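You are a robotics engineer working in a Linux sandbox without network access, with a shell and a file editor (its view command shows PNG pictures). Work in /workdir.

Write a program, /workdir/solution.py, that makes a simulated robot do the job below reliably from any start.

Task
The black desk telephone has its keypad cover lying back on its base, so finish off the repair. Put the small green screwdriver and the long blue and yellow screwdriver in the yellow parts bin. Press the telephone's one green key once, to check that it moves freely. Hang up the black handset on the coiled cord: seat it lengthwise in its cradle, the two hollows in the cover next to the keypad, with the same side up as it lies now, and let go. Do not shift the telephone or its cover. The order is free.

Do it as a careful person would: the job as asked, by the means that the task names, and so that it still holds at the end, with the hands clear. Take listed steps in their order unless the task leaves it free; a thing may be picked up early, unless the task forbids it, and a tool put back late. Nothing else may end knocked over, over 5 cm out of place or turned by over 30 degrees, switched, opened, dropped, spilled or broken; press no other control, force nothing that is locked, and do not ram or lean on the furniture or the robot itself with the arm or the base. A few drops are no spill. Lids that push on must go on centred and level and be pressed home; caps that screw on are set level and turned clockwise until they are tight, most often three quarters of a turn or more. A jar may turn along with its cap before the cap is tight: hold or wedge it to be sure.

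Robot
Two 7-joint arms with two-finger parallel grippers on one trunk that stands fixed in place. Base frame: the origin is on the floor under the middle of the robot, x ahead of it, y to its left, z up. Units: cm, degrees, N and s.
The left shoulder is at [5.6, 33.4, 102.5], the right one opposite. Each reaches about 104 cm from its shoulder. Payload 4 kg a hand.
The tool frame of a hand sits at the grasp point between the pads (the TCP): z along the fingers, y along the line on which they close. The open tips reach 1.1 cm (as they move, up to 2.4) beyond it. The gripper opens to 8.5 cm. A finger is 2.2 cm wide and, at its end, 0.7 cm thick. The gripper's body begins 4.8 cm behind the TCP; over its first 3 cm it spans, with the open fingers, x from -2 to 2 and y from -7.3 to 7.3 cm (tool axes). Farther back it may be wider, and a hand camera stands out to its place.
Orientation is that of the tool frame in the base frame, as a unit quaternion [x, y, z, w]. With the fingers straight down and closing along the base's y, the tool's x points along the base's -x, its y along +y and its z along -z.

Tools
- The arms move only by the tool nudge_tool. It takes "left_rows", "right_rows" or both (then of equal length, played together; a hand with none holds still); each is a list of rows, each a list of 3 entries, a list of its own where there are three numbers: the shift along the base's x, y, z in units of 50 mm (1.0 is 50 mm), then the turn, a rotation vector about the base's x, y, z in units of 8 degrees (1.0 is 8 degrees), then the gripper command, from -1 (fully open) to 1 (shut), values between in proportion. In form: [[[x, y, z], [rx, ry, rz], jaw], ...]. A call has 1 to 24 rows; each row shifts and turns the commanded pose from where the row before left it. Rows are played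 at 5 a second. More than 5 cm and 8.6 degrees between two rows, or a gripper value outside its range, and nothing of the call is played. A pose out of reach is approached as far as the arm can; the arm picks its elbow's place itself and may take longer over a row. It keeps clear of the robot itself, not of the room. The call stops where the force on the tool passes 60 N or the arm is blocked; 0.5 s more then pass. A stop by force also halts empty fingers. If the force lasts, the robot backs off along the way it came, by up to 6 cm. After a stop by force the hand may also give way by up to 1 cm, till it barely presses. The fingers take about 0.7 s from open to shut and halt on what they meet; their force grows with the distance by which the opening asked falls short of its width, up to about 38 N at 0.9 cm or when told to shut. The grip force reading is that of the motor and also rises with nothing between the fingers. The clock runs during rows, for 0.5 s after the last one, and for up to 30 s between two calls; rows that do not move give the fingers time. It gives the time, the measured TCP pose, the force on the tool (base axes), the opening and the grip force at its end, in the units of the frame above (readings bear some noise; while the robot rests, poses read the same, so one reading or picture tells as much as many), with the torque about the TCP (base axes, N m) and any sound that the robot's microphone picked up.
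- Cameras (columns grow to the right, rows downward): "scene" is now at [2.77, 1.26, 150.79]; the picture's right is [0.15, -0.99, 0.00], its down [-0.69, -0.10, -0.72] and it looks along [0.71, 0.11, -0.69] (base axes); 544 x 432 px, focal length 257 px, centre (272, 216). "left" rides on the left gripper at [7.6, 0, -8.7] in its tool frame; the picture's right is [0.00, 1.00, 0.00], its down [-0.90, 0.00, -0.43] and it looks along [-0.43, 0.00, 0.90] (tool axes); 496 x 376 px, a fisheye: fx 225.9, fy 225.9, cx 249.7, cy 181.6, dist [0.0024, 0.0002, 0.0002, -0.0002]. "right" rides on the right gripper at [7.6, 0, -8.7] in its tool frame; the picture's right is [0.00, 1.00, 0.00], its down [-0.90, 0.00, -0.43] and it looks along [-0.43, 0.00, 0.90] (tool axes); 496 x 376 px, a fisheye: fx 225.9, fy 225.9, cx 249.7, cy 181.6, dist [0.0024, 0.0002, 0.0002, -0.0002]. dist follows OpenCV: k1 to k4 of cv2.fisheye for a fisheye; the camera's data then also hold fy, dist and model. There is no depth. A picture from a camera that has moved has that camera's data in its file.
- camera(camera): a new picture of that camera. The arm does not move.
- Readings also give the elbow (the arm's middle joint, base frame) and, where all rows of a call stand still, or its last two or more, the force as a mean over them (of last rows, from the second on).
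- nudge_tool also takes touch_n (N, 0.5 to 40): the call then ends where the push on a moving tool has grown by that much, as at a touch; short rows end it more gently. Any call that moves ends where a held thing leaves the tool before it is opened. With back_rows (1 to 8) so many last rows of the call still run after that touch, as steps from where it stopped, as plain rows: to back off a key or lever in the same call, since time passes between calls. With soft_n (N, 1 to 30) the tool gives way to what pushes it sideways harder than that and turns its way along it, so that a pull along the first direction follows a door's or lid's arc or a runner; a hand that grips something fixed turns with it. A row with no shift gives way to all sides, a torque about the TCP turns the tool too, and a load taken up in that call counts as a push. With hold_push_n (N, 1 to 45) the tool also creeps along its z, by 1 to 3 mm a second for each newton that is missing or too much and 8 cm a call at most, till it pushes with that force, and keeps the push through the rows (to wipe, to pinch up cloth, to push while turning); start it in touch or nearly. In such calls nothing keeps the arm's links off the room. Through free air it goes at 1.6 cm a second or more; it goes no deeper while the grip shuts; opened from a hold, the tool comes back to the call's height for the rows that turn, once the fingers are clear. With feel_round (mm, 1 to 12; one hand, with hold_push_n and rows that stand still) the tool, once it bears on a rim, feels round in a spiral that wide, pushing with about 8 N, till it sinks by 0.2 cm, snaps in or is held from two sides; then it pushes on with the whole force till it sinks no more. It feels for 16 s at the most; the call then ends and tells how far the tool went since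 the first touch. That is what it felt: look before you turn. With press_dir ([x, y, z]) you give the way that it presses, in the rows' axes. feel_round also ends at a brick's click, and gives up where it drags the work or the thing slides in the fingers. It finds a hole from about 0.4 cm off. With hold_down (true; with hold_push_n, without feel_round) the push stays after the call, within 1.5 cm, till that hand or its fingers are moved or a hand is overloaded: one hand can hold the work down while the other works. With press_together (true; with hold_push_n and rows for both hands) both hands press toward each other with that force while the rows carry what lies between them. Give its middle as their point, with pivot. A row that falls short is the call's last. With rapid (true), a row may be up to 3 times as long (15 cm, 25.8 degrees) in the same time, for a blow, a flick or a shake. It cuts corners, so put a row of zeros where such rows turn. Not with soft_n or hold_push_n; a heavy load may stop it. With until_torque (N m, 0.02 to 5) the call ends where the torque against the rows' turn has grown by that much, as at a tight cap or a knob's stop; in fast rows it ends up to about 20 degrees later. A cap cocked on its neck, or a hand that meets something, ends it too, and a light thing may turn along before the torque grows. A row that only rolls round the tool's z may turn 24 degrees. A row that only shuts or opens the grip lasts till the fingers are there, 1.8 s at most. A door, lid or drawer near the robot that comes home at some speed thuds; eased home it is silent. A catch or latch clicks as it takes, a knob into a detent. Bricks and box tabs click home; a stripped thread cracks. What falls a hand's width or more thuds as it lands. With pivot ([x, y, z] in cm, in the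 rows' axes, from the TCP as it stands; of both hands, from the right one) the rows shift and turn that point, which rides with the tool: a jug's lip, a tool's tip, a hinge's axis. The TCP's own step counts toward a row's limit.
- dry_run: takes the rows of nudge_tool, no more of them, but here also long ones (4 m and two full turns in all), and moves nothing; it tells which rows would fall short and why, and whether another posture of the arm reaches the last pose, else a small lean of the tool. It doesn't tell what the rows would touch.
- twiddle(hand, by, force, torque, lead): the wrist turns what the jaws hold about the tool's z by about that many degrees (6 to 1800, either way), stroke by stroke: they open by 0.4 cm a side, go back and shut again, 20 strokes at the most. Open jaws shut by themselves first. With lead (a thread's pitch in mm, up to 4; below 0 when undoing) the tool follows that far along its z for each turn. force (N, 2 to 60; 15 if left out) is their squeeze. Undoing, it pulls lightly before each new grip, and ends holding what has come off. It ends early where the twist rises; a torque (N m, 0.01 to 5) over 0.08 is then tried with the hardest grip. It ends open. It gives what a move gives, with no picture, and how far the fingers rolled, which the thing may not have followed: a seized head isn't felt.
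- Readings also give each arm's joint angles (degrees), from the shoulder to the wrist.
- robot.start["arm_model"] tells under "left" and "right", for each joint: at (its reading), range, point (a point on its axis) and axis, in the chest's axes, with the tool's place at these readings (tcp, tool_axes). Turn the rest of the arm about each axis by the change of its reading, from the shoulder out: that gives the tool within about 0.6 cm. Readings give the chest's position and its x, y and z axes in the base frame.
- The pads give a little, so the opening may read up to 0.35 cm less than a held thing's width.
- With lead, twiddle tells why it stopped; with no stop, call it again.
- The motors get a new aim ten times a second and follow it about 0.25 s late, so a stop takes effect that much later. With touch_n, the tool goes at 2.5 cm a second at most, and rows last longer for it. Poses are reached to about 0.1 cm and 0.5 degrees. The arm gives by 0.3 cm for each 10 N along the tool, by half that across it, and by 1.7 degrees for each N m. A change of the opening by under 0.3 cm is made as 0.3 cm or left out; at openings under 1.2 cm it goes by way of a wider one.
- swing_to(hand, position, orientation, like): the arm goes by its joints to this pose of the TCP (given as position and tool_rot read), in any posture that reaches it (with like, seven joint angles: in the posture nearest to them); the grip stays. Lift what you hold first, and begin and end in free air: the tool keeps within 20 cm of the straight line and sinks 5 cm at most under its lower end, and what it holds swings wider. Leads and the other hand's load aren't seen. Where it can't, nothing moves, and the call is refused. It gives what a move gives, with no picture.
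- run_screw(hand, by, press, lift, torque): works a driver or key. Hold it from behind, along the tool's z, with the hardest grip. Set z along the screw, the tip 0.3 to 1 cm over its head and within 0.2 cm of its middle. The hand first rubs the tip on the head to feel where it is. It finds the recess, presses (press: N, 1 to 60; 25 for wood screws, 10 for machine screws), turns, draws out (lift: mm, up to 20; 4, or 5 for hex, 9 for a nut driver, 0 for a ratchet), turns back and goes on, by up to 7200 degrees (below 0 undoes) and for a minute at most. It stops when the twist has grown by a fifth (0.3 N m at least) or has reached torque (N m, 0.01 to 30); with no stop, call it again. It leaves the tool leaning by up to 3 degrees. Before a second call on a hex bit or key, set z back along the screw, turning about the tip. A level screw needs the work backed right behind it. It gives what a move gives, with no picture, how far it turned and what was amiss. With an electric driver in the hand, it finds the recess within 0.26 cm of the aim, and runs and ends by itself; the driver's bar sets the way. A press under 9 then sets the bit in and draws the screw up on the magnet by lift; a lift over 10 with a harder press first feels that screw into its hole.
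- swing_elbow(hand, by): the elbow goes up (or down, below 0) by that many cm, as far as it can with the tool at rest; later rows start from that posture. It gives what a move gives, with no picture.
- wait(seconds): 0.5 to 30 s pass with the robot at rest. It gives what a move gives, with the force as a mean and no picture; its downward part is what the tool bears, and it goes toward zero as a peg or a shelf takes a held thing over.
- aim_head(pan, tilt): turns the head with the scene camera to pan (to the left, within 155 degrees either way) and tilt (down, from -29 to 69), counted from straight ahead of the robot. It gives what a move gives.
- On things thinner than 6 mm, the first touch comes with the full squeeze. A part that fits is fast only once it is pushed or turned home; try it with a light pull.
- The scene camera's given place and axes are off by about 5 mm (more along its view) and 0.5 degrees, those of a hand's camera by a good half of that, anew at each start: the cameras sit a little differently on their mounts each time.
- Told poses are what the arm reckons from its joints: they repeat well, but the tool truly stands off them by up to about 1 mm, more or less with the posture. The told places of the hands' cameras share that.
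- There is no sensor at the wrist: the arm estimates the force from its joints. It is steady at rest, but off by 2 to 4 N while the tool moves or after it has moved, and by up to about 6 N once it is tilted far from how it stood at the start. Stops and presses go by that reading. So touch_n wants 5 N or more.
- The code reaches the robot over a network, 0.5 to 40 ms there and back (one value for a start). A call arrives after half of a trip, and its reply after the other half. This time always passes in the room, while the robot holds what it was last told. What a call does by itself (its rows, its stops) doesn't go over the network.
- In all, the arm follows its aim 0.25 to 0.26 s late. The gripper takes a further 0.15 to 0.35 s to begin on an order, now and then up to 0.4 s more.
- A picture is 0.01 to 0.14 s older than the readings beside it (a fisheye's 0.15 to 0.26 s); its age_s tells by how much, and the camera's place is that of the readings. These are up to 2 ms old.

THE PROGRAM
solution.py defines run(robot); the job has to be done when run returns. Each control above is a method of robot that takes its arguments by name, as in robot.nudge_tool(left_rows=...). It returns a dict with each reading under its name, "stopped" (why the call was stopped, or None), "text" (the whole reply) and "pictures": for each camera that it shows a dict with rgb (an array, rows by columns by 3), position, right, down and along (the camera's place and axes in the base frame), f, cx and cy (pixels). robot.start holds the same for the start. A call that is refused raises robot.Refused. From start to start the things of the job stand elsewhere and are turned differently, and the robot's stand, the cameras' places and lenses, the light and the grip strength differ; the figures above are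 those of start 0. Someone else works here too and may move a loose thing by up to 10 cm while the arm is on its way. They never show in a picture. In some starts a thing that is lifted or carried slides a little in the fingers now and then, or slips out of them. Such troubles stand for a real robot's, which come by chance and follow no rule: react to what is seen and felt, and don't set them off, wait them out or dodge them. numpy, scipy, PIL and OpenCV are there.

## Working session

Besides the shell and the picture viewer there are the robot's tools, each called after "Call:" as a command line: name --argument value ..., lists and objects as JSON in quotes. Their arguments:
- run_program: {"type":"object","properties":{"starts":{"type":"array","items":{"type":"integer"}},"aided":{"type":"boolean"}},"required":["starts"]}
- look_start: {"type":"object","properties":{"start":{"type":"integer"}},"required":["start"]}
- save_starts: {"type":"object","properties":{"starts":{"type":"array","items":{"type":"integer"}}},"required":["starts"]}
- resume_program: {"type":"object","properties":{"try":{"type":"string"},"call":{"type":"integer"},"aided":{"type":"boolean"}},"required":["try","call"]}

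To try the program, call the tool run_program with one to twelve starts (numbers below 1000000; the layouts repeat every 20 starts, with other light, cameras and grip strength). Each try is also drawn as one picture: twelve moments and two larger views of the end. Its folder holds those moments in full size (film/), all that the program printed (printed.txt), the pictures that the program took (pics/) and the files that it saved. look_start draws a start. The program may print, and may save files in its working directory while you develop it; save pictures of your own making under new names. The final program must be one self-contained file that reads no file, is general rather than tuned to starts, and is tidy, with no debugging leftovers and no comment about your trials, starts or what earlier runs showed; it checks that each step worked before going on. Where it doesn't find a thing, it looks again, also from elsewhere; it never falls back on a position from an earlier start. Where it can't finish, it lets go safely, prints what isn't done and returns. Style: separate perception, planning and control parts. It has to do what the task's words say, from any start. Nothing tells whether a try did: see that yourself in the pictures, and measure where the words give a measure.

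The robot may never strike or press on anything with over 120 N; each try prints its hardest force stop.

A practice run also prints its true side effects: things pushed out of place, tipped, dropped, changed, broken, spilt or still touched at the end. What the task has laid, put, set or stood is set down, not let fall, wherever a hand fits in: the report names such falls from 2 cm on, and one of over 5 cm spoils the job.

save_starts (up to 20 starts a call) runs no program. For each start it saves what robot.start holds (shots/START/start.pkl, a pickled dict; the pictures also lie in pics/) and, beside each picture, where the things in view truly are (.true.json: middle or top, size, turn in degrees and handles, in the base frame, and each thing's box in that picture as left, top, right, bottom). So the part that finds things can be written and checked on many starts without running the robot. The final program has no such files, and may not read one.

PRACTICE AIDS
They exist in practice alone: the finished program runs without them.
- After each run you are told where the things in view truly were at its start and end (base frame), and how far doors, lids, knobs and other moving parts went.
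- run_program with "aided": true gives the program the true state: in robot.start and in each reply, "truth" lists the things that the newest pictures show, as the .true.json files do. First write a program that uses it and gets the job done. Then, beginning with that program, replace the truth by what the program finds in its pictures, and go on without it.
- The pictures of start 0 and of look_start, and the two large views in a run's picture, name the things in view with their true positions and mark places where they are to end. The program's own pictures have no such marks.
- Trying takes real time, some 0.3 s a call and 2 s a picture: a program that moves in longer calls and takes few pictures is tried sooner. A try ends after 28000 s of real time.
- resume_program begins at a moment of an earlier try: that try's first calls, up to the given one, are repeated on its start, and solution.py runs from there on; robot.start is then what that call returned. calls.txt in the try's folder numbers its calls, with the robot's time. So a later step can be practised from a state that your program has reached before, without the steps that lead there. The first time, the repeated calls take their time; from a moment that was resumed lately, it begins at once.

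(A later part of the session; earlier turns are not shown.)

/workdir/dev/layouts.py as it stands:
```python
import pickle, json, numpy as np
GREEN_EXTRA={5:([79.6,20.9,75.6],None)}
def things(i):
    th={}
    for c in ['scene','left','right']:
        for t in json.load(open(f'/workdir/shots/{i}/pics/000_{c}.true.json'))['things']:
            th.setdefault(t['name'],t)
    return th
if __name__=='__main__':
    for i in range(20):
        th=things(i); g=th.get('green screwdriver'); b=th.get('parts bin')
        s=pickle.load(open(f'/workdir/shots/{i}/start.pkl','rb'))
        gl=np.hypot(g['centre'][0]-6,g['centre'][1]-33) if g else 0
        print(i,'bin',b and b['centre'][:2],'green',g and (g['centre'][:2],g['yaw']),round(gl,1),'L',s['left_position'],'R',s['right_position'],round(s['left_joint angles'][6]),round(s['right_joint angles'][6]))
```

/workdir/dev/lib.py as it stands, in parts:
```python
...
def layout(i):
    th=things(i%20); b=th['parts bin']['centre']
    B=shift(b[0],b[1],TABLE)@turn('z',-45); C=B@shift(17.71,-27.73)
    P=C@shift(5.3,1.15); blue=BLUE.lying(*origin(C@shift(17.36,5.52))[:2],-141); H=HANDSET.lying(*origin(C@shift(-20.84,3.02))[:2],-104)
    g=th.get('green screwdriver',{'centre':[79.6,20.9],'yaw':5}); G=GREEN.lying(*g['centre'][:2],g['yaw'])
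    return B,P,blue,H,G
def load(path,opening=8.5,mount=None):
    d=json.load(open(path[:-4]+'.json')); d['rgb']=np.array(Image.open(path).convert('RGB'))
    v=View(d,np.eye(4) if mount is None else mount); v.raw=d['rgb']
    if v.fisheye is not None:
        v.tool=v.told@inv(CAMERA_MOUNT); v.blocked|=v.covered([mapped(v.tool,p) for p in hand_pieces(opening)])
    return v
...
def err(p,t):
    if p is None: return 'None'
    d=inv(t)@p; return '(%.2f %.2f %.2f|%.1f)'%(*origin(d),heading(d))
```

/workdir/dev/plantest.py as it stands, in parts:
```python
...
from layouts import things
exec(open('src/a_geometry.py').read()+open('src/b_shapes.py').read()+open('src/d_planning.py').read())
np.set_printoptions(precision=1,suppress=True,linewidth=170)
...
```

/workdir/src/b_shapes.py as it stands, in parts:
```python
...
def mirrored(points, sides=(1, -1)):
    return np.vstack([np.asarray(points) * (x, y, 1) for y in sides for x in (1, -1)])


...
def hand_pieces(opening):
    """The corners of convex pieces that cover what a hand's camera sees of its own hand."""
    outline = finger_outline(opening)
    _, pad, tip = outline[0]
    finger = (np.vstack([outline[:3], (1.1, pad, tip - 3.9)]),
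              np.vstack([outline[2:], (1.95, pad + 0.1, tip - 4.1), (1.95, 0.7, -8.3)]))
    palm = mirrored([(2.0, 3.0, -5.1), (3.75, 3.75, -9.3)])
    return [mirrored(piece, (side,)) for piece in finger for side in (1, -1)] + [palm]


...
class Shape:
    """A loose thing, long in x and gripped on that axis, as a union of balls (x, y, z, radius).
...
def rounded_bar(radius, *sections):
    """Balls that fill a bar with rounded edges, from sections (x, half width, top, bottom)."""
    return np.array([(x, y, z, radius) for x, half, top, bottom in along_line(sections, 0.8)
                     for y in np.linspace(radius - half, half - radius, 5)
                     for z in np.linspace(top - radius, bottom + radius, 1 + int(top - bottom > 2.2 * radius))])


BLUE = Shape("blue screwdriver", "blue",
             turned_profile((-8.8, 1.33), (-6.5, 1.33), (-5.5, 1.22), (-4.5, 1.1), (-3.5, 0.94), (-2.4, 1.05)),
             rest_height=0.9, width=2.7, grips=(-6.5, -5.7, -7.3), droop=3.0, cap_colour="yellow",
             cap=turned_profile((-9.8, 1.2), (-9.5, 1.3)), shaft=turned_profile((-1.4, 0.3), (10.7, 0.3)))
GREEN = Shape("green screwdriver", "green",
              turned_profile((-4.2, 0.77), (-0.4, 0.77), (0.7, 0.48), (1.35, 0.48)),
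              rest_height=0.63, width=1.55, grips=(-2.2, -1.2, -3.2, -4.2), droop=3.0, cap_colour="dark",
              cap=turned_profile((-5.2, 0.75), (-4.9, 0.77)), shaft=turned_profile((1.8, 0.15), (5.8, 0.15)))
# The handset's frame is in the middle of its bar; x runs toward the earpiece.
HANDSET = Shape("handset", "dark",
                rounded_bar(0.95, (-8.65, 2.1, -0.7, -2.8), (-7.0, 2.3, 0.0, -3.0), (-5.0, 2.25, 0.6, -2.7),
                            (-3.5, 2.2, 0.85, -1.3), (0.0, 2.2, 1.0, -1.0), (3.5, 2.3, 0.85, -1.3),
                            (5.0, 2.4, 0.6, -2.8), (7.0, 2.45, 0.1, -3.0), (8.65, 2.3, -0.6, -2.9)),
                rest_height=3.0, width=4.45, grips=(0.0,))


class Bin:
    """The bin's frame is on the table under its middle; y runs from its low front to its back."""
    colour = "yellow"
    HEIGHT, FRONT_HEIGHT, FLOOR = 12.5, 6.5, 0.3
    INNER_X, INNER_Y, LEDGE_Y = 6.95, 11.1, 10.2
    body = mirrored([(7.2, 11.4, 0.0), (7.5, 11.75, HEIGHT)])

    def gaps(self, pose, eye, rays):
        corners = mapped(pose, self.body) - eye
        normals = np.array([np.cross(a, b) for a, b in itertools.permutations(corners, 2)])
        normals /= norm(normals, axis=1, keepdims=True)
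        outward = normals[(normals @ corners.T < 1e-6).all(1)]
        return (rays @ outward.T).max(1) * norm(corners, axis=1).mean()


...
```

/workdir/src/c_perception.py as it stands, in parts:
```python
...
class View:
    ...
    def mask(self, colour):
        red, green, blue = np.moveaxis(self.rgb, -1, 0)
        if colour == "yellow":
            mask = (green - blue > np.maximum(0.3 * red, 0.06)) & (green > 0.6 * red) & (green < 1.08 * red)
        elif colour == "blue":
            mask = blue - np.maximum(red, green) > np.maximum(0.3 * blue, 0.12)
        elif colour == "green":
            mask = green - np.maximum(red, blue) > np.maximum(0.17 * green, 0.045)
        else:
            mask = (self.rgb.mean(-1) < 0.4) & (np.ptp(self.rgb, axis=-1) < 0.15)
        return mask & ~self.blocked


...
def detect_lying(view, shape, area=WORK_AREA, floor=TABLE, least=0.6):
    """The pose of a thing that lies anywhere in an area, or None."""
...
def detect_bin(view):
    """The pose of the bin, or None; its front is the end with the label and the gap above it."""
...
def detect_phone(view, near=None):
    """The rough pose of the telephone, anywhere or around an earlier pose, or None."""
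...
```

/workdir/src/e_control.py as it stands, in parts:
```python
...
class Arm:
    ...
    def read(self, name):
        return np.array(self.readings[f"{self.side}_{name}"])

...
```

View /workdir/view/a.png

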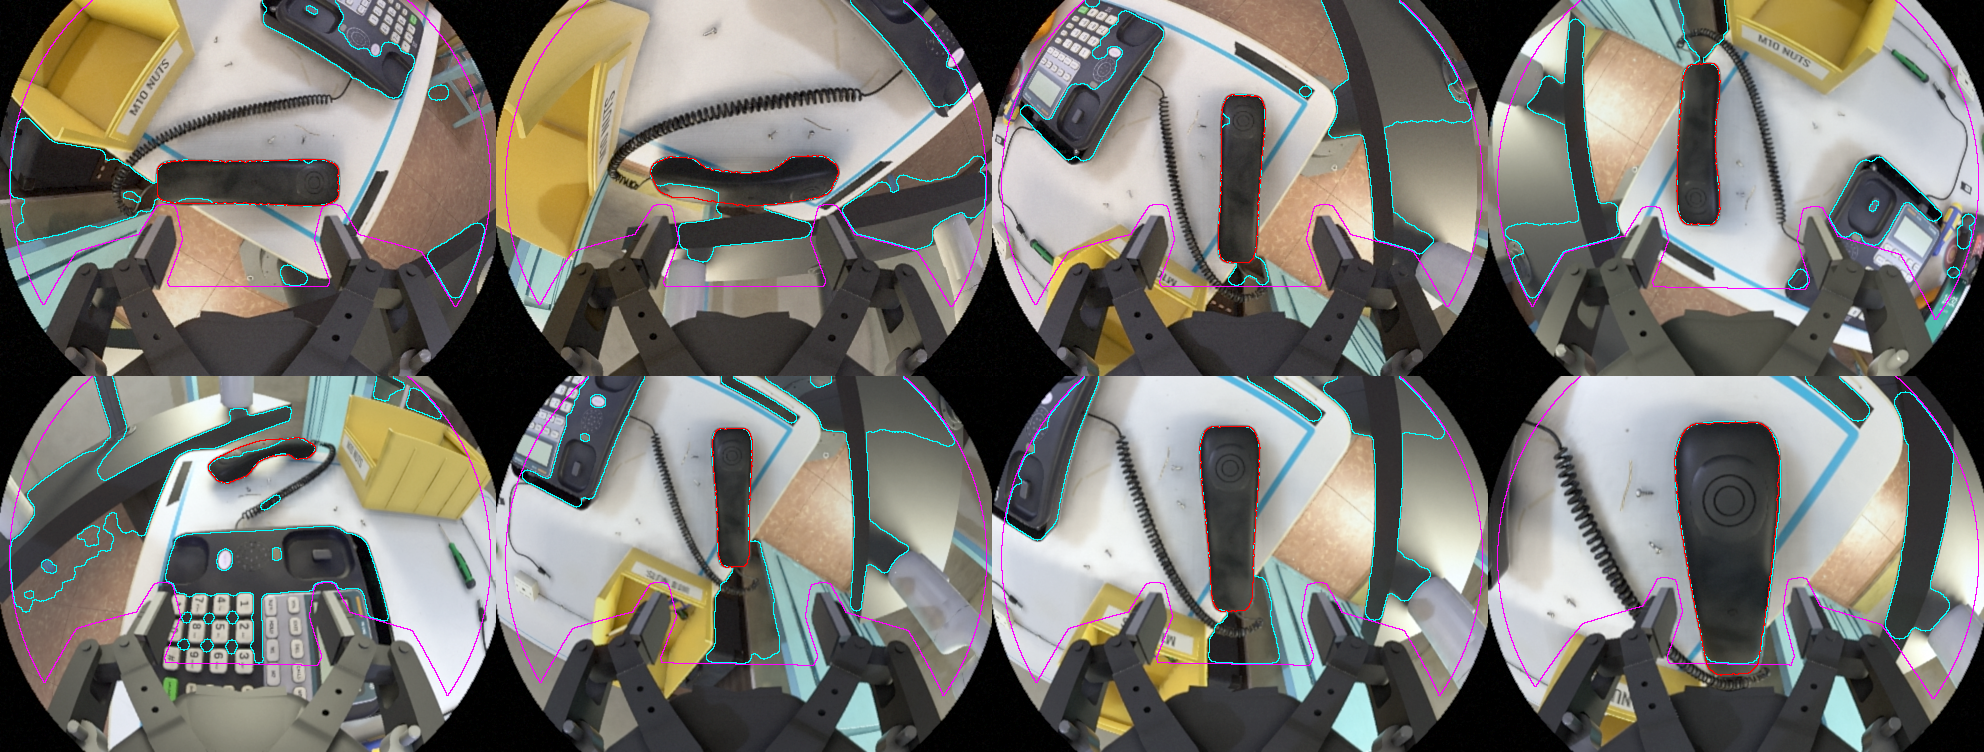

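View /workdir/view/b.png

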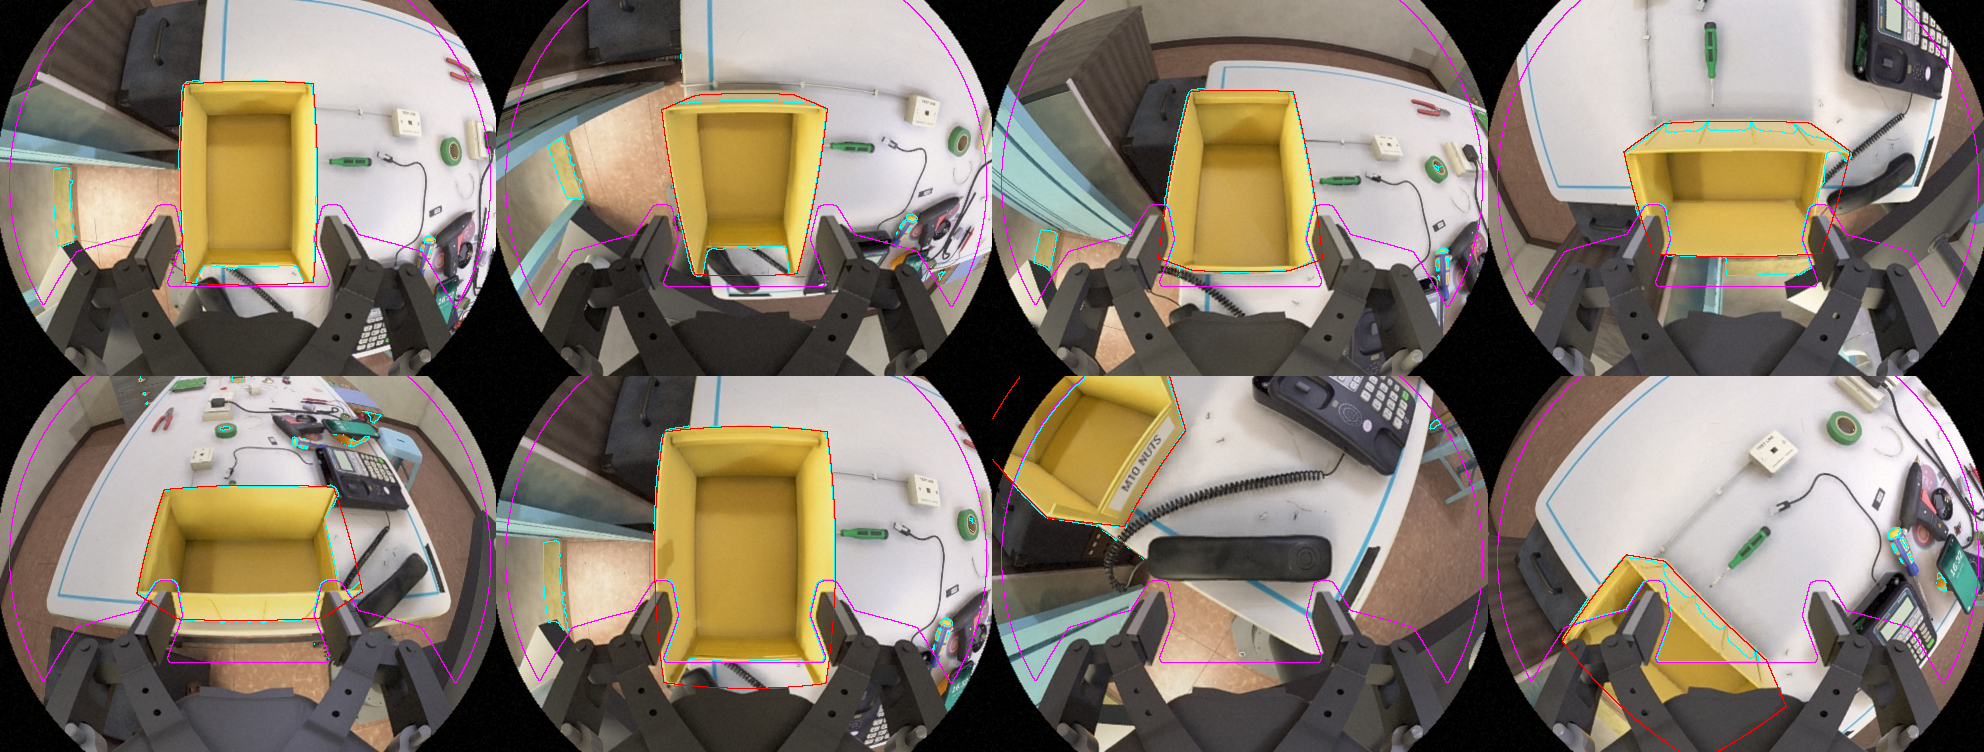

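```bash
cd /workdir && python - <<'EOF'
s=open('src/b_shapes.py').read()
s=s.replace("(2.0, 3.0, -5.1)","(2.0, 3.0, -5.7)")
a=s.index('HANDSET = Shape('); b=s.index('class Bin:')
s=s[:a]+'''HANDSET = Shape("handset", "dark",
                rounded_bar(0.95, (-8.67, 2.03, -0.45, -2.57), (-7.45, 2.22, -0.05, -3.0), (-5.3, 2.24, 0.1, -2.8),
                            (-3.55, 2.13, 0.55, -1.35), (0.0, 2.1, 1.0, -0.9), (3.15, 2.18, 0.72, -1.4),
                            (5.0, 2.32, 0.36, -3.0), (7.75, 2.42, -0.23, -3.0), (8.62, 2.14, -0.42, -2.56)),
                rest_height=3.0, width=4.4, grips=(0.0,))


'''+s[b:]
s=s.replace("body = mirrored([(7.2, 11.4, 0.0), (7.5, 11.75, HEIGHT)])","body = mirrored([(7.15, 11.3, 0.0), (7.5, 11.65, HEIGHT)])")
open('src/b_shapes.py','w').write(s)
s=open('src/c_perception.py').read()
s=s.replace("mask = (green - blue > np.maximum(0.3 * red, 0.06)) & (green > 0.6 * red) & (green < 1.08 * red)","mask = (green - blue > np.maximum(0.22 * red, 1.3 * (red - green)) + 0.015) & (green < 1.08 * red)")
open('src/c_perception.py','w').write(s)
EOF
cat > dev/t3.py <<'EOF'
from lib import *
def test(f,i,o=8.5):
    B,P,blue,H,G=layout(i); v=load(f,o); out=[]; t=time.time(); T=[]
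    out.append('P'+err(detect_phone(v),P)); T.append(time.time()-t)
    out.append('B'+err(detect_bin(v),B)); T.append(time.time()-t)
    for n,s,p in(('H',HANDSET,H),('b',BLUE,blue),('g',GREEN,G)):
        out.append(n+err(detect_lying(v,s),p)); T.append(time.time()-t)
    print(f[-28:],*out,np.diff([0]+T).round(1),flush=True)
if __name__=='__main__':
    for f,i in(('runs/003_start0/pics/020_scene.png',0),('runs/007_start5/pics/007_scene.png',5),('runs/009_start2/pics/008_scene.png',2),('runs/009_start2/pics/037_left.png',2),('runs/009_start2/pics/012_right.png',2),('runs/009_start2/pics/146_right.png',2),('runs/007_start5/pics/035_left.png',5)): test(f,i)
    for i in range(0,20,3):
        for c in('scene','left','right'): test(f'shots/{i}/pics/000_{c}.png',i)
EOF
time python dev/t3.py
```

```text
03_start0/pics/020_scene.png P(0.44 -0.11 0.00|-1.0) B(0.29 -0.43 0.00|0.0) H(0.44 0.37 0.00|-0.9) b(6.46 22.64 0.34|153.0) g(20.69 -19.61 1.08|80.8) [0.3 4.7 1.8 1.  1.3]
07_start5/pics/007_scene.png P(0.36 0.72 0.00|-1.0) B(-0.58 1.07 0.00|0.5) H(-0.62 -0.05 0.00|-0.5) bNone g(18.84 -19.96 0.99|67.0) [0.2 2.2 1.7 0.9 1.3]
09_start2/pics/008_scene.png P(-0.09 0.82 0.00|-1.0) B(-0.07 1.25 0.00|-0.2) H(-0.90 0.41 0.00|-1.1) bNone g(-0.66 -1.19 -0.03|-0.7) [0.3 2.2 1.5 0.9 1.2]
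009_start2/pics/037_left.png P(-0.11 0.43 0.00|-2.0) B(-0.14 0.32 0.00|-0.4) H(-0.13 0.19 0.00|-0.7) bNone g(-0.35 -0.06 -0.02|-0.1) [0.2 4.7 1.3 0.5 1.1]
09_start2/pics/012_right.png P(-0.13 -0.00 0.00|1.0) BNone HNone bNone gNone [0.2 2.2 1.3 0.3 1. ]
09_start2/pics/146_right.png P(-56.81 28.99 0.00|-133.0) B(-0.13 -0.07 0.00|0.5) H(-0.20 0.38 0.00|-0.3) bNone gNone [0.2 4.4 1.2 0.1 0.4]
007_start5/pics/035_left.png P(0.14 0.33 0.00|-1.0) B(-0.17 0.31 0.00|0.0) H(6.88 27.80 0.00|-123.7) bNone g(0.02 0.29 0.00|-6.6) [0.2 2.9 1.3 0.4 1. ]
shots/0/pics/000_scene.png P(0.44 -0.11 0.00|-1.0) B(0.32 -0.30 0.00|-179.9) H(46.22 53.97 0.00|-95.8) bNone g(20.19 -19.95 1.06|89.9) [0.2 2.8 1.5 0.9 1.3]
shots/0/pics/000_left.png P(-9.92 56.41 0.00|-141.0) B(-0.08 0.01 0.00|-0.2) H(0.10 -0.10 0.00|-0.8) bNone g(-11.92 -42.30 -0.62|35.1) [0.3 4.8 1.4 0.2 1.1]
shots/0/pics/000_right.png P(0.04 -0.29 0.00|-1.0) B(-0.78 0.26 0.00|-0.0) H(0.00 -0.16 0.00|-1.1) bNone gNone [0.2 4.9 1.2 0.4 1. ]
shots/3/pics/000_scene.png P(0.15 1.03 0.00|-2.0) B(0.04 1.13 0.00|-179.8) H(-0.53 0.81 0.00|-3.9) bNone g(19.07 -16.68 1.00|74.6) [0.1 2.5 1.6 0.6 1.3]
shots/3/pics/000_left.png P(24.69 25.76 0.00|141.0) B(-0.36 -0.30 0.00|0.7) H(0.09 -0.37 0.00|-0.5) bNone g(-0.48 0.26 -0.03|-0.6) [0.2 1.9 1.1 0.1 0.8]
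shots/3/pics/000_right.png P(0.28 -0.59 0.00|-1.0) B(-0.03 -0.58 0.00|-0.6) H(0.80 0.09 0.00|-0.4) bNone g(18.06 -17.64 0.95|50.5) [0.2 1.6 1.2 0.4 1. ]
shots/6/pics/000_scene.png P(0.22 1.55 0.00|-1.0) B(0.02 1.60 0.00|-179.5) H(-47.88 38.25 0.00|-50.8) b(5.05 22.07 0.26|150.7) g(-1.36 1.53 -0.07|2.1) [0.3 2.3 1.5 0.9 1.4]
shots/6/pics/000_left.png P(28.07 25.48 0.00|140.0) B(-0.06 0.21 0.00|0.5) H(0.22 -0.07 0.00|179.7) bNone g(15.78 22.88 0.83|121.1) [0.3 4.3 1.2 0.1 0.8]
shots/6/pics/000_right.png P(0.54 -0.07 0.00|-0.0) B(0.52 0.29 0.00|-0.9) H(44.75 -12.69 0.00|12.6) bNone g(17.17 19.39 0.90|-74.1) [0.1 1.8 1.3 0.6 1.1]
shots/9/pics/000_scene.png P(0.75 0.39 0.00|-0.0) B(0.32 0.69 0.00|-179.0) H(-19.80 44.91 0.00|-61.8) bNone g(20.48 17.93 1.07|-156.9) [0.2 1.8 1.1 0.7 1.2]
shots/9/pics/000_left.png P(-67.68 43.38 0.00|-147.0) B(0.05 -0.22 0.00|0.1) H(0.36 -0.18 0.00|-1.2) bNone g(0.21 -0.46 0.01|-0.7) [0.2 4.4 1.3 0.1 1. ]
shots/9/pics/000_right.png P(0.13 0.21 0.00|-0.0) B(-0.15 0.49 0.00|0.7) H(0.04 0.39 0.00|-0.3) bNone g(19.08 20.62 1.00|117.1) [0.2 1.8 1.3 0.4 1.1]
shots/12/pics/000_scene.png P(-0.18 -0.92 0.00|-0.0) B(-0.51 -0.97 0.00|0.0) H(0.72 -0.79 0.00|178.7) b(7.62 22.24 0.40|154.0) g(-4.11 0.84 -0.22|-176.8) [0.3 5.4 1.6 0.9 1.3]
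shots/12/pics/000_left.png P(29.14 26.81 0.00|141.0) B(-0.60 -0.33 0.00|0.1) H(0.17 -0.75 0.00|-1.2) bNone gNone [0.2 2.4 1.4 0.1 1. ]
shots/12/pics/000_right.png P(0.26 -0.14 0.00|-1.0) B(-0.06 0.43 0.00|-0.8) H(-5.75 -26.24 0.00|-164.9) bNone g(-36.15 -2.05 -1.89|37.2) [0.3 2.2 0.9 0.4 0.8]
shots/15/pics/000_scene.png P(-0.61 0.23 0.00|-1.0) B(-1.23 0.42 0.00|0.7) H(-0.52 -0.71 0.00|-0.3) bNone g(-3.19 -1.24 -0.17|-177.1) [0.2 2.5 1.4 0.7 1. ]
shots/15/pics/000_left.png P(27.90 25.88 0.00|138.0) B(-0.23 -0.50 0.00|0.1) H(0.54 -0.46 0.00|-1.0) bNone gNone [0.2 3.6 0.9 0.1 1. ]
shots/15/pics/000_right.png P(-0.03 -0.41 0.00|-1.0) B(-0.48 -0.28 0.00|0.7) H(0.40 0.09 0.00|-0.8) bNone g(-6.40 33.44 -0.34|-51.2) [0.2 1.4 0.9 0.5 1. ]
shots/18/pics/000_scene.png P(1.07 -0.24 0.00|-1.0) B(0.44 0.36 0.00|0.1) H(0.34 0.39 0.00|-1.0) bNone g(-0.56 -1.03 -0.03|-2.3) [0.2 2.5 1.4 0.5 1.2]
shots/18/pics/000_left.png P(0.06 -0.19 0.00|-2.0) B(-0.24 -0.07 0.00|0.4) H(0.23 -0.23 0.00|-0.4) bNone g(-0.70 0.13 -0.04|-0.2) [0.2 3.7 1.3 0.6 0.9]
shots/18/pics/000_right.png P(0.07 0.01 0.00|-1.0) B(-0.14 1.06 0.00|0.0) H(-0.25 0.17 0.00|-1.0) bNone g(3.63 -26.18 0.19|53.3) [0.1 1.3 0.9 0.3 0.9]
real	2m51.042s
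user	3m25.305s
sys	0m1.624s
```

```bash
cd /workdir && ls -la . src dev runs && cat src/a_geometry.py && cat src/b_shapes.py
```

```text
.:
total 64
drwxr-xr-x  9 agent agent  4096 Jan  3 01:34 .
drwxr-xr-x 22 root  root   4096 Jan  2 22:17 ..
drwxr-xr-x  2 agent agent  4096 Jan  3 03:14 dev
drwxr-xr-x  2 agent agent  4096 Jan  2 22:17 pics
drwxr-xr-x 10 agent agent  4096 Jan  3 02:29 runs
drwxr-xr-x 22 agent agent  4096 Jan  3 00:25 shots
-rw-r--r--  1 agent agent 27920 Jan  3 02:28 solution.py
drwxr-xr-x  2 agent agent  4096 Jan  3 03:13 src
drwxr-xr-x  3 agent agent  4096 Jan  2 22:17 start0
drwxr-xr-x  2 agent agent  4096 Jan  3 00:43 view

dev:
total 96
drwxr-xr-x 2 agent agent 4096 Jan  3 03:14 .
drwxr-xr-x 9 agent agent 4096 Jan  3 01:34 ..
-rw-r--r-- 1 agent agent 1371 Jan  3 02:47 colstat.py
-rw-r--r-- 1 agent agent 2785 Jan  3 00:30 geo.py
-rw-r--r-- 1 agent agent 1578 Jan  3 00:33 kin.py
-rw-r--r-- 1 agent agent  750 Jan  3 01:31 layouts.py
-rw-r--r-- 1 agent agent 2145 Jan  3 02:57 lib.py
-rw-r--r-- 1 agent agent  900 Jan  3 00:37 m1.py
-rw-r--r-- 1 agent agent 1040 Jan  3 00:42 m2.py
-rw-r--r-- 1 agent agent 1666 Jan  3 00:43 m3.py
-rw-r--r-- 1 agent agent 1292 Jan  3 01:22 m4.py
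-rw-r--r-- 1 agent agent 1814 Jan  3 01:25 m5.py
-rw-r--r-- 1 agent agent 2058 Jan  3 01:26 m6.py
-rw-r--r-- 1 agent agent  535 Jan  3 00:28 mont.py
-rw-r--r-- 1 agent agent 1467 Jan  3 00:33 motion.py
-rw-r--r-- 1 agent agent  176 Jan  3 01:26 mount2L.npy
-rw-r--r-- 1 agent agent  760 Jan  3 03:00 mounts2.npz
-rw-r--r-- 1 agent agent 5534 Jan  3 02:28 phys1.py
-rw-r--r-- 1 agent agent 2431 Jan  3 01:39 plantest.py
-rw-r--r-- 1 agent agent  611 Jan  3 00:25 summ.py
-rw-r--r-- 1 agent agent 1121 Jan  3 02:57 t1.py
-rw-r--r-- 1 agent agent 2568 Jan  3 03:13 t2.py
-rw-r--r-- 1 agent agent  883 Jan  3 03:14 t3.py

runs:
total 40
drwxr-xr-x 10 agent agent 4096 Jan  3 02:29 .
drwxr-xr-x  9 agent agent 4096 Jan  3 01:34 ..
drwxr-xr-x  3 agent agent 4096 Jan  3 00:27 002_start5
drwxr-xr-x  4 agent agent 4096 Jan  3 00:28 003_start0
drwxr-xr-x  4 agent agent 4096 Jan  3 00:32 004_start2
drwxr-xr-x  4 agent agent 4096 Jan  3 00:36 005_start2
drwxr-xr-x  4 agent agent 4096 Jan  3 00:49 006_start5
drwxr-xr-x  4 agent agent 4096 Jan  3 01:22 007_start5
drwxr-xr-x  4 agent agent 4096 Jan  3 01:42 008_start2
drwxr-xr-x  4 agent agent 4096 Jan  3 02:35 009_start2

src:
total 56
drwxr-xr-x 2 agent agent  4096 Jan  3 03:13 .
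drwxr-xr-x 9 agent agent  4096 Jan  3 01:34 ..
-rw-r--r-- 1 agent agent  3090 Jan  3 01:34 a_geometry.py
-rw-r--r-- 1 agent agent  6877 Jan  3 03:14 b_shapes.py
-rw-r--r-- 1 agent agent 16435 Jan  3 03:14 c_perception.py
-rw-r--r-- 1 agent agent 11158 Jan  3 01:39 d_planning.py
-rw-r--r-- 1 agent agent  3493 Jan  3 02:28 e_control.py
"""Finish the telephone repair: press the green key, stow both screwdrivers, hang up the handset.

The parts, in order: geometry, shapes, perception, planning, control and the job itself.
Lengths are in cm, angles in degrees, and a pose is a 4 x 4 matrix in the robot's base frame.
"""
import itertools
from dataclasses import dataclass, field
from functools import lru_cache

import cv2
import numpy as np
from numpy.linalg import inv, norm
from scipy import ndimage
from scipy.optimize import least_squares
from scipy.spatial.transform import Rotation

# ======================================================================================
# Geometry
# ======================================================================================


def shift(x=0.0, y=0.0, z=0.0):
    """The pose of a translation; arrays give a stack of poses."""
    offset = np.stack(np.broadcast_arrays(x, y, z), -1)
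    pose = np.tile(np.eye(4), offset.shape[:-1] + (1, 1))
    pose[..., :3, 3] = offset
    return pose


def turn(axis, degrees):
    """The pose of a rotation about "x", "y" or "z"; an array gives a stack of poses."""
    i, j = {"x": (1, 2), "y": (2, 0), "z": (0, 1)}[axis]
    angle = np.radians(degrees)
    pose = np.tile(np.eye(4), np.shape(angle) + (1, 1))
    pose[..., i, i] = pose[..., j, j] = np.cos(angle)
    pose[..., j, i], pose[..., i, j] = np.sin(angle), -np.sin(angle)
    return pose


def rigid(position, rotation):
    pose = shift(*position)
    pose[:3, :3] = rotation.as_matrix()
    return pose


def twist(values):
    """The pose of three shifts and a rotation vector."""
    return rigid(values[:3], Rotation.from_rotvec(values[3:], degrees=True))


def origin(pose):
    return pose[..., :3, 3]


def rotation_of(pose):
    return Rotation.from_matrix(pose[..., :3, :3])


def heading(pose):
    return np.degrees(np.arctan2(pose[..., 1, 0], pose[..., 0, 0]))


def mapped(pose, points):
    """Rows of points, taken from the frame of each pose to the frame around it."""
    return np.asarray(points, float) @ np.swapaxes(pose[..., :3, :3], -1, -2) + pose[..., None, :3, 3]


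def apart(a, b):
    """The distance and the angle between two poses."""
    return norm(origin(a) - origin(b)), np.degrees(rotation_of(inv(a) @ b).magnitude())


def wrapped(degrees):
    return (degrees + 180.0) % 360.0 - 180.0


def combinations(*choices):
    """Every combination of the choices, as one flat array for each."""
    return [grid.ravel() for grid in np.meshgrid(*choices, indexing="ij")]


def along_line(corners, step=1.0):
    """Points at most a step apart on the line through the corners."""
    corners = np.asarray(corners, float)
    pieces = [np.linspace(a, b, int(norm(b - a) / step) + 1, endpoint=False)
              for a, b in zip(corners, corners[1:])]
    return np.vstack(pieces + [corners[-1:]])


def tool_pose(position, yaw, lean=0.0, roll=0.0):
    """Fingers down, the camera's side toward yaw, the tips swung toward that side by lean."""
    return shift(*position) @ turn("z", yaw) @ turn("x", roll) @ turn("y", -lean) @ turn("x", 180.0)


# ======================================================================================
# Shapes: what the hand and the things look like, each in its own frame
# ======================================================================================

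TABLE = 75.0
WIDE_OPEN = 8.5
CAMERA_MOUNT = shift(7.6, 0.0, -8.7) @ turn("y", -25.5) @ turn("z", 90.0)


def finger_reach(opening):
    """How far the tips stand beyond the TCP."""
    return np.sqrt(5.75 ** 2 - (opening / 2 - 0.57) ** 2) - 3.3


def finger_outline(opening):
    """Corners (half thickness, y, z) along a finger's outside, from its pad to the palm."""
    pad, tip = opening / 2, finger_reach(opening)
    swing = np.radians(40.06) - np.arcsin((pad - 0.57) / 5.75)
    knuckle_y = 3.81 + 3.15 * np.cos(swing) + 0.41 * np.sin(swing)
    knuckle_z = -8.35 + 3.15 * np.sin(swing) - 0.41 * np.cos(swing)
    return np.array([(1.1, pad, tip), (1.1, pad + 0.75, tip), (1.1, pad + 0.8, tip - 2.6),
                     (1.5, pad + 3.15, tip - 4.7), (1.5, knuckle_y, knuckle_z + 0.4),
                     (1.5, knuckle_y, knuckle_z - 0.5), (1.5, 3.75, -9.3)])


def mirrored(points, sides=(1, -1)):
    return np.vstack([np.asarray(points) * (x, y, 1) for y in sides for x in (1, -1)])


@lru_cache(maxsize=None)
def hand_points(opening):
    """Points on the edges of the fingers, palm, wrist and cameras."""
    ring = np.radians(np.arange(0, 91, 30))
    rings = [np.c_[radius * np.cos(ring), radius * np.sin(ring), np.full(len(ring), z)]
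             for radius, z in ((3.75, -9.5), (3.75, -12.0), (4.7, -14.0), (4.7, -17.0), (4.7, -21.0))]
    boxes = [(6.6, 1.5, -9.6), (9.2, 1.5, -8.3), (10.2, 1.5, -10.4), (5.0, 1.5, -10.5),
             (-5.4, 2.0, -8.1), (-5.4, 2.0, -12.2), (-2.8, 2.0, -8.1), (7.5, 4.5, -14.0), (7.5, 4.5, -17.0)]
    return np.vstack([mirrored(along_line(finger_outline(opening), 1.2)), mirrored(np.vstack(rings)),
                      boxes, np.multiply(boxes, (1, -1, 1))])


def hand_pieces(opening):
    """The corners of convex pieces that cover what a hand's camera sees of its own hand."""
    outline = finger_outline(opening)
    _, pad, tip = outline[0]
    finger = (np.vstack([outline[:3], (1.1, pad, tip - 3.9)]),
              np.vstack([outline[2:], (1.95, pad + 0.1, tip - 4.1), (1.95, 0.7, -8.3)]))
    palm = mirrored([(2.0, 3.0, -5.7), (3.75, 3.75, -9.3)])
    return [mirrored(piece, (side,)) for piece in finger for side in (1, -1)] + [palm]


@dataclass(eq=False)
class Shape:
    """A loose thing, long in x and gripped on that axis, as a union of balls (x, y, z, radius).

    The body has the colour by which the thing is recognised; a screwdriver also has a cap and a shaft.
    """
    name: str
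    colour: str
    body: np.ndarray
    rest_height: float
    width: float
    grips: tuple
    droop: float = 0.0
    cap_colour: str = ""
    cap: np.ndarray = field(default_factory=lambda: np.empty((0, 4)))
    shaft: np.ndarray = field(default_factory=lambda: np.empty((0, 4)))

    @property
    def whole(self):
        return np.vstack([self.cap, self.body, self.shaft])

    def lying(self, x, y, yaw, floor=TABLE):
        return shift(x, y, floor + self.rest_height) @ turn("z", yaw) @ turn("y", self.droop)

    def gaps(self, pose, eye, rays, balls=None):
        """By how much each ray from the eye misses the body; negative where it passes through."""
        balls = self.body if balls is None else balls
        centres = mapped(pose, balls[:, :3]) - eye
        return (np.sqrt(np.maximum((centres ** 2).sum(1) - (rays @ centres.T) ** 2, 0)) - balls[:, 3]).min(1)


def turned_profile(*profile):
    """Balls that fill a round part, from pairs (x, radius)."""
    x, radius = along_line(profile, 0.35).T
    return np.c_[x, 0 * x, 0 * x, radius]


def rounded_bar(radius, *sections):
    """Balls that fill a bar with rounded edges, from sections (x, half width, top, bottom)."""
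    return np.array([(x, y, z, radius) for x, half, top, bottom in along_line(sections, 0.8)
                     for y in np.linspace(radius - half, half - radius, 5)
                     for z in np.linspace(top - radius, bottom + radius, 1 + int(top - bottom > 2.2 * radius))])


BLUE = Shape("blue screwdriver", "blue",
             turned_profile((-8.8, 1.33), (-6.5, 1.33), (-5.5, 1.22), (-4.5, 1.1), (-3.5, 0.94), (-2.4, 1.05)),
             rest_height=0.9, width=2.7, grips=(-6.5, -5.7, -7.3), droop=3.0, cap_colour="yellow",
             cap=turned_profile((-9.8, 1.2), (-9.5, 1.3)), shaft=turned_profile((-1.4, 0.3), (10.7, 0.3)))
GREEN = Shape("green screwdriver", "green",
              turned_profile((-4.2, 0.77), (-0.4, 0.77), (0.7, 0.48), (1.35, 0.48)),
              rest_height=0.63, width=1.55, grips=(-2.2, -1.2, -3.2, -4.2), droop=3.0, cap_colour="dark",
              cap=turned_profile((-5.2, 0.75), (-4.9, 0.77)), shaft=turned_profile((1.8, 0.15), (5.8, 0.15)))

# The handset's frame is in the middle of its bar; x runs toward the earpiece.
HANDSET = Shape("handset", "dark",
                rounded_bar(0.95, (-8.67, 2.03, -0.45, -2.57), (-7.45, 2.22, -0.05, -3.0), (-5.3, 2.24, 0.1, -2.8),
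                            (-3.55, 2.13, 0.55, -1.35), (0.0, 2.1, 1.0, -0.9), (3.15, 2.18, 0.72, -1.4),
                            (5.0, 2.32, 0.36, -3.0), (7.75, 2.42, -0.23, -3.0), (8.62, 2.14, -0.42, -2.56)),
                rest_height=3.0, width=4.4, grips=(0.0,))


class Bin:
    """The bin's frame is on the table under its middle; y runs from its low front to its back."""
    colour = "yellow"
    HEIGHT, FRONT_HEIGHT, FLOOR = 12.5, 6.5, 0.3
    INNER_X, INNER_Y, LEDGE_Y = 6.95, 11.1, 10.2
    body = mirrored([(7.15, 11.3, 0.0), (7.5, 11.65, HEIGHT)])

    def gaps(self, pose, eye, rays):
        corners = mapped(pose, self.body) - eye
        normals = np.array([np.cross(a, b) for a, b in itertools.permutations(corners, 2)])
        normals /= norm(normals, axis=1, keepdims=True)
        outward = normals[(normals @ corners.T < 1e-6).all(1)]
        return (rays @ outward.T).max(1) * norm(corners, axis=1).mean()


BIN = Bin()

# The telephone's frame is on the table under its cover's middle; y runs from the keys to the display.
COVER_SLOPE = 5.0
KEY_PLANE = shift(z=3.97) @ turn("x", COVER_SLOPE)
GREEN_KEY = (6.31, -6.6, 1.93, 1.06)
KEYS = np.array([GREEN_KEY]
                + [(x, y, 1.75, 1.27) for x in (-0.66, 1.57, 3.8) for y in (-6.7, -4.87, -3.03, -1.19)]
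                + [(6.31, y, 1.5, 0.82) for y in (-4.92, -3.59, -2.27, -0.94)])
SEAT = shift(-5.3, -1.15, 2.8) @ turn("x", COVER_SLOPE) @ turn("z", 90.0) @ shift(z=HANDSET.rest_height)

# Blocks standing on the table: x, y, half width, half length, height.
BIN_BLOCKS = [(0.0, 0.0, 7.5, 11.75, BIN.HEIGHT)]
PHONE_BLOCKS = [(0.0, 0.1, 8.75, 9.0, 3.7), (0.0, 4.0, 8.2, 4.8, 4.5), (0.1, 2.2, 8.9, 9.2, 3.4)]
HANDSET_BLOCKS = [(0.0, 0.0, 9.6, 2.45, 4.0)]
```

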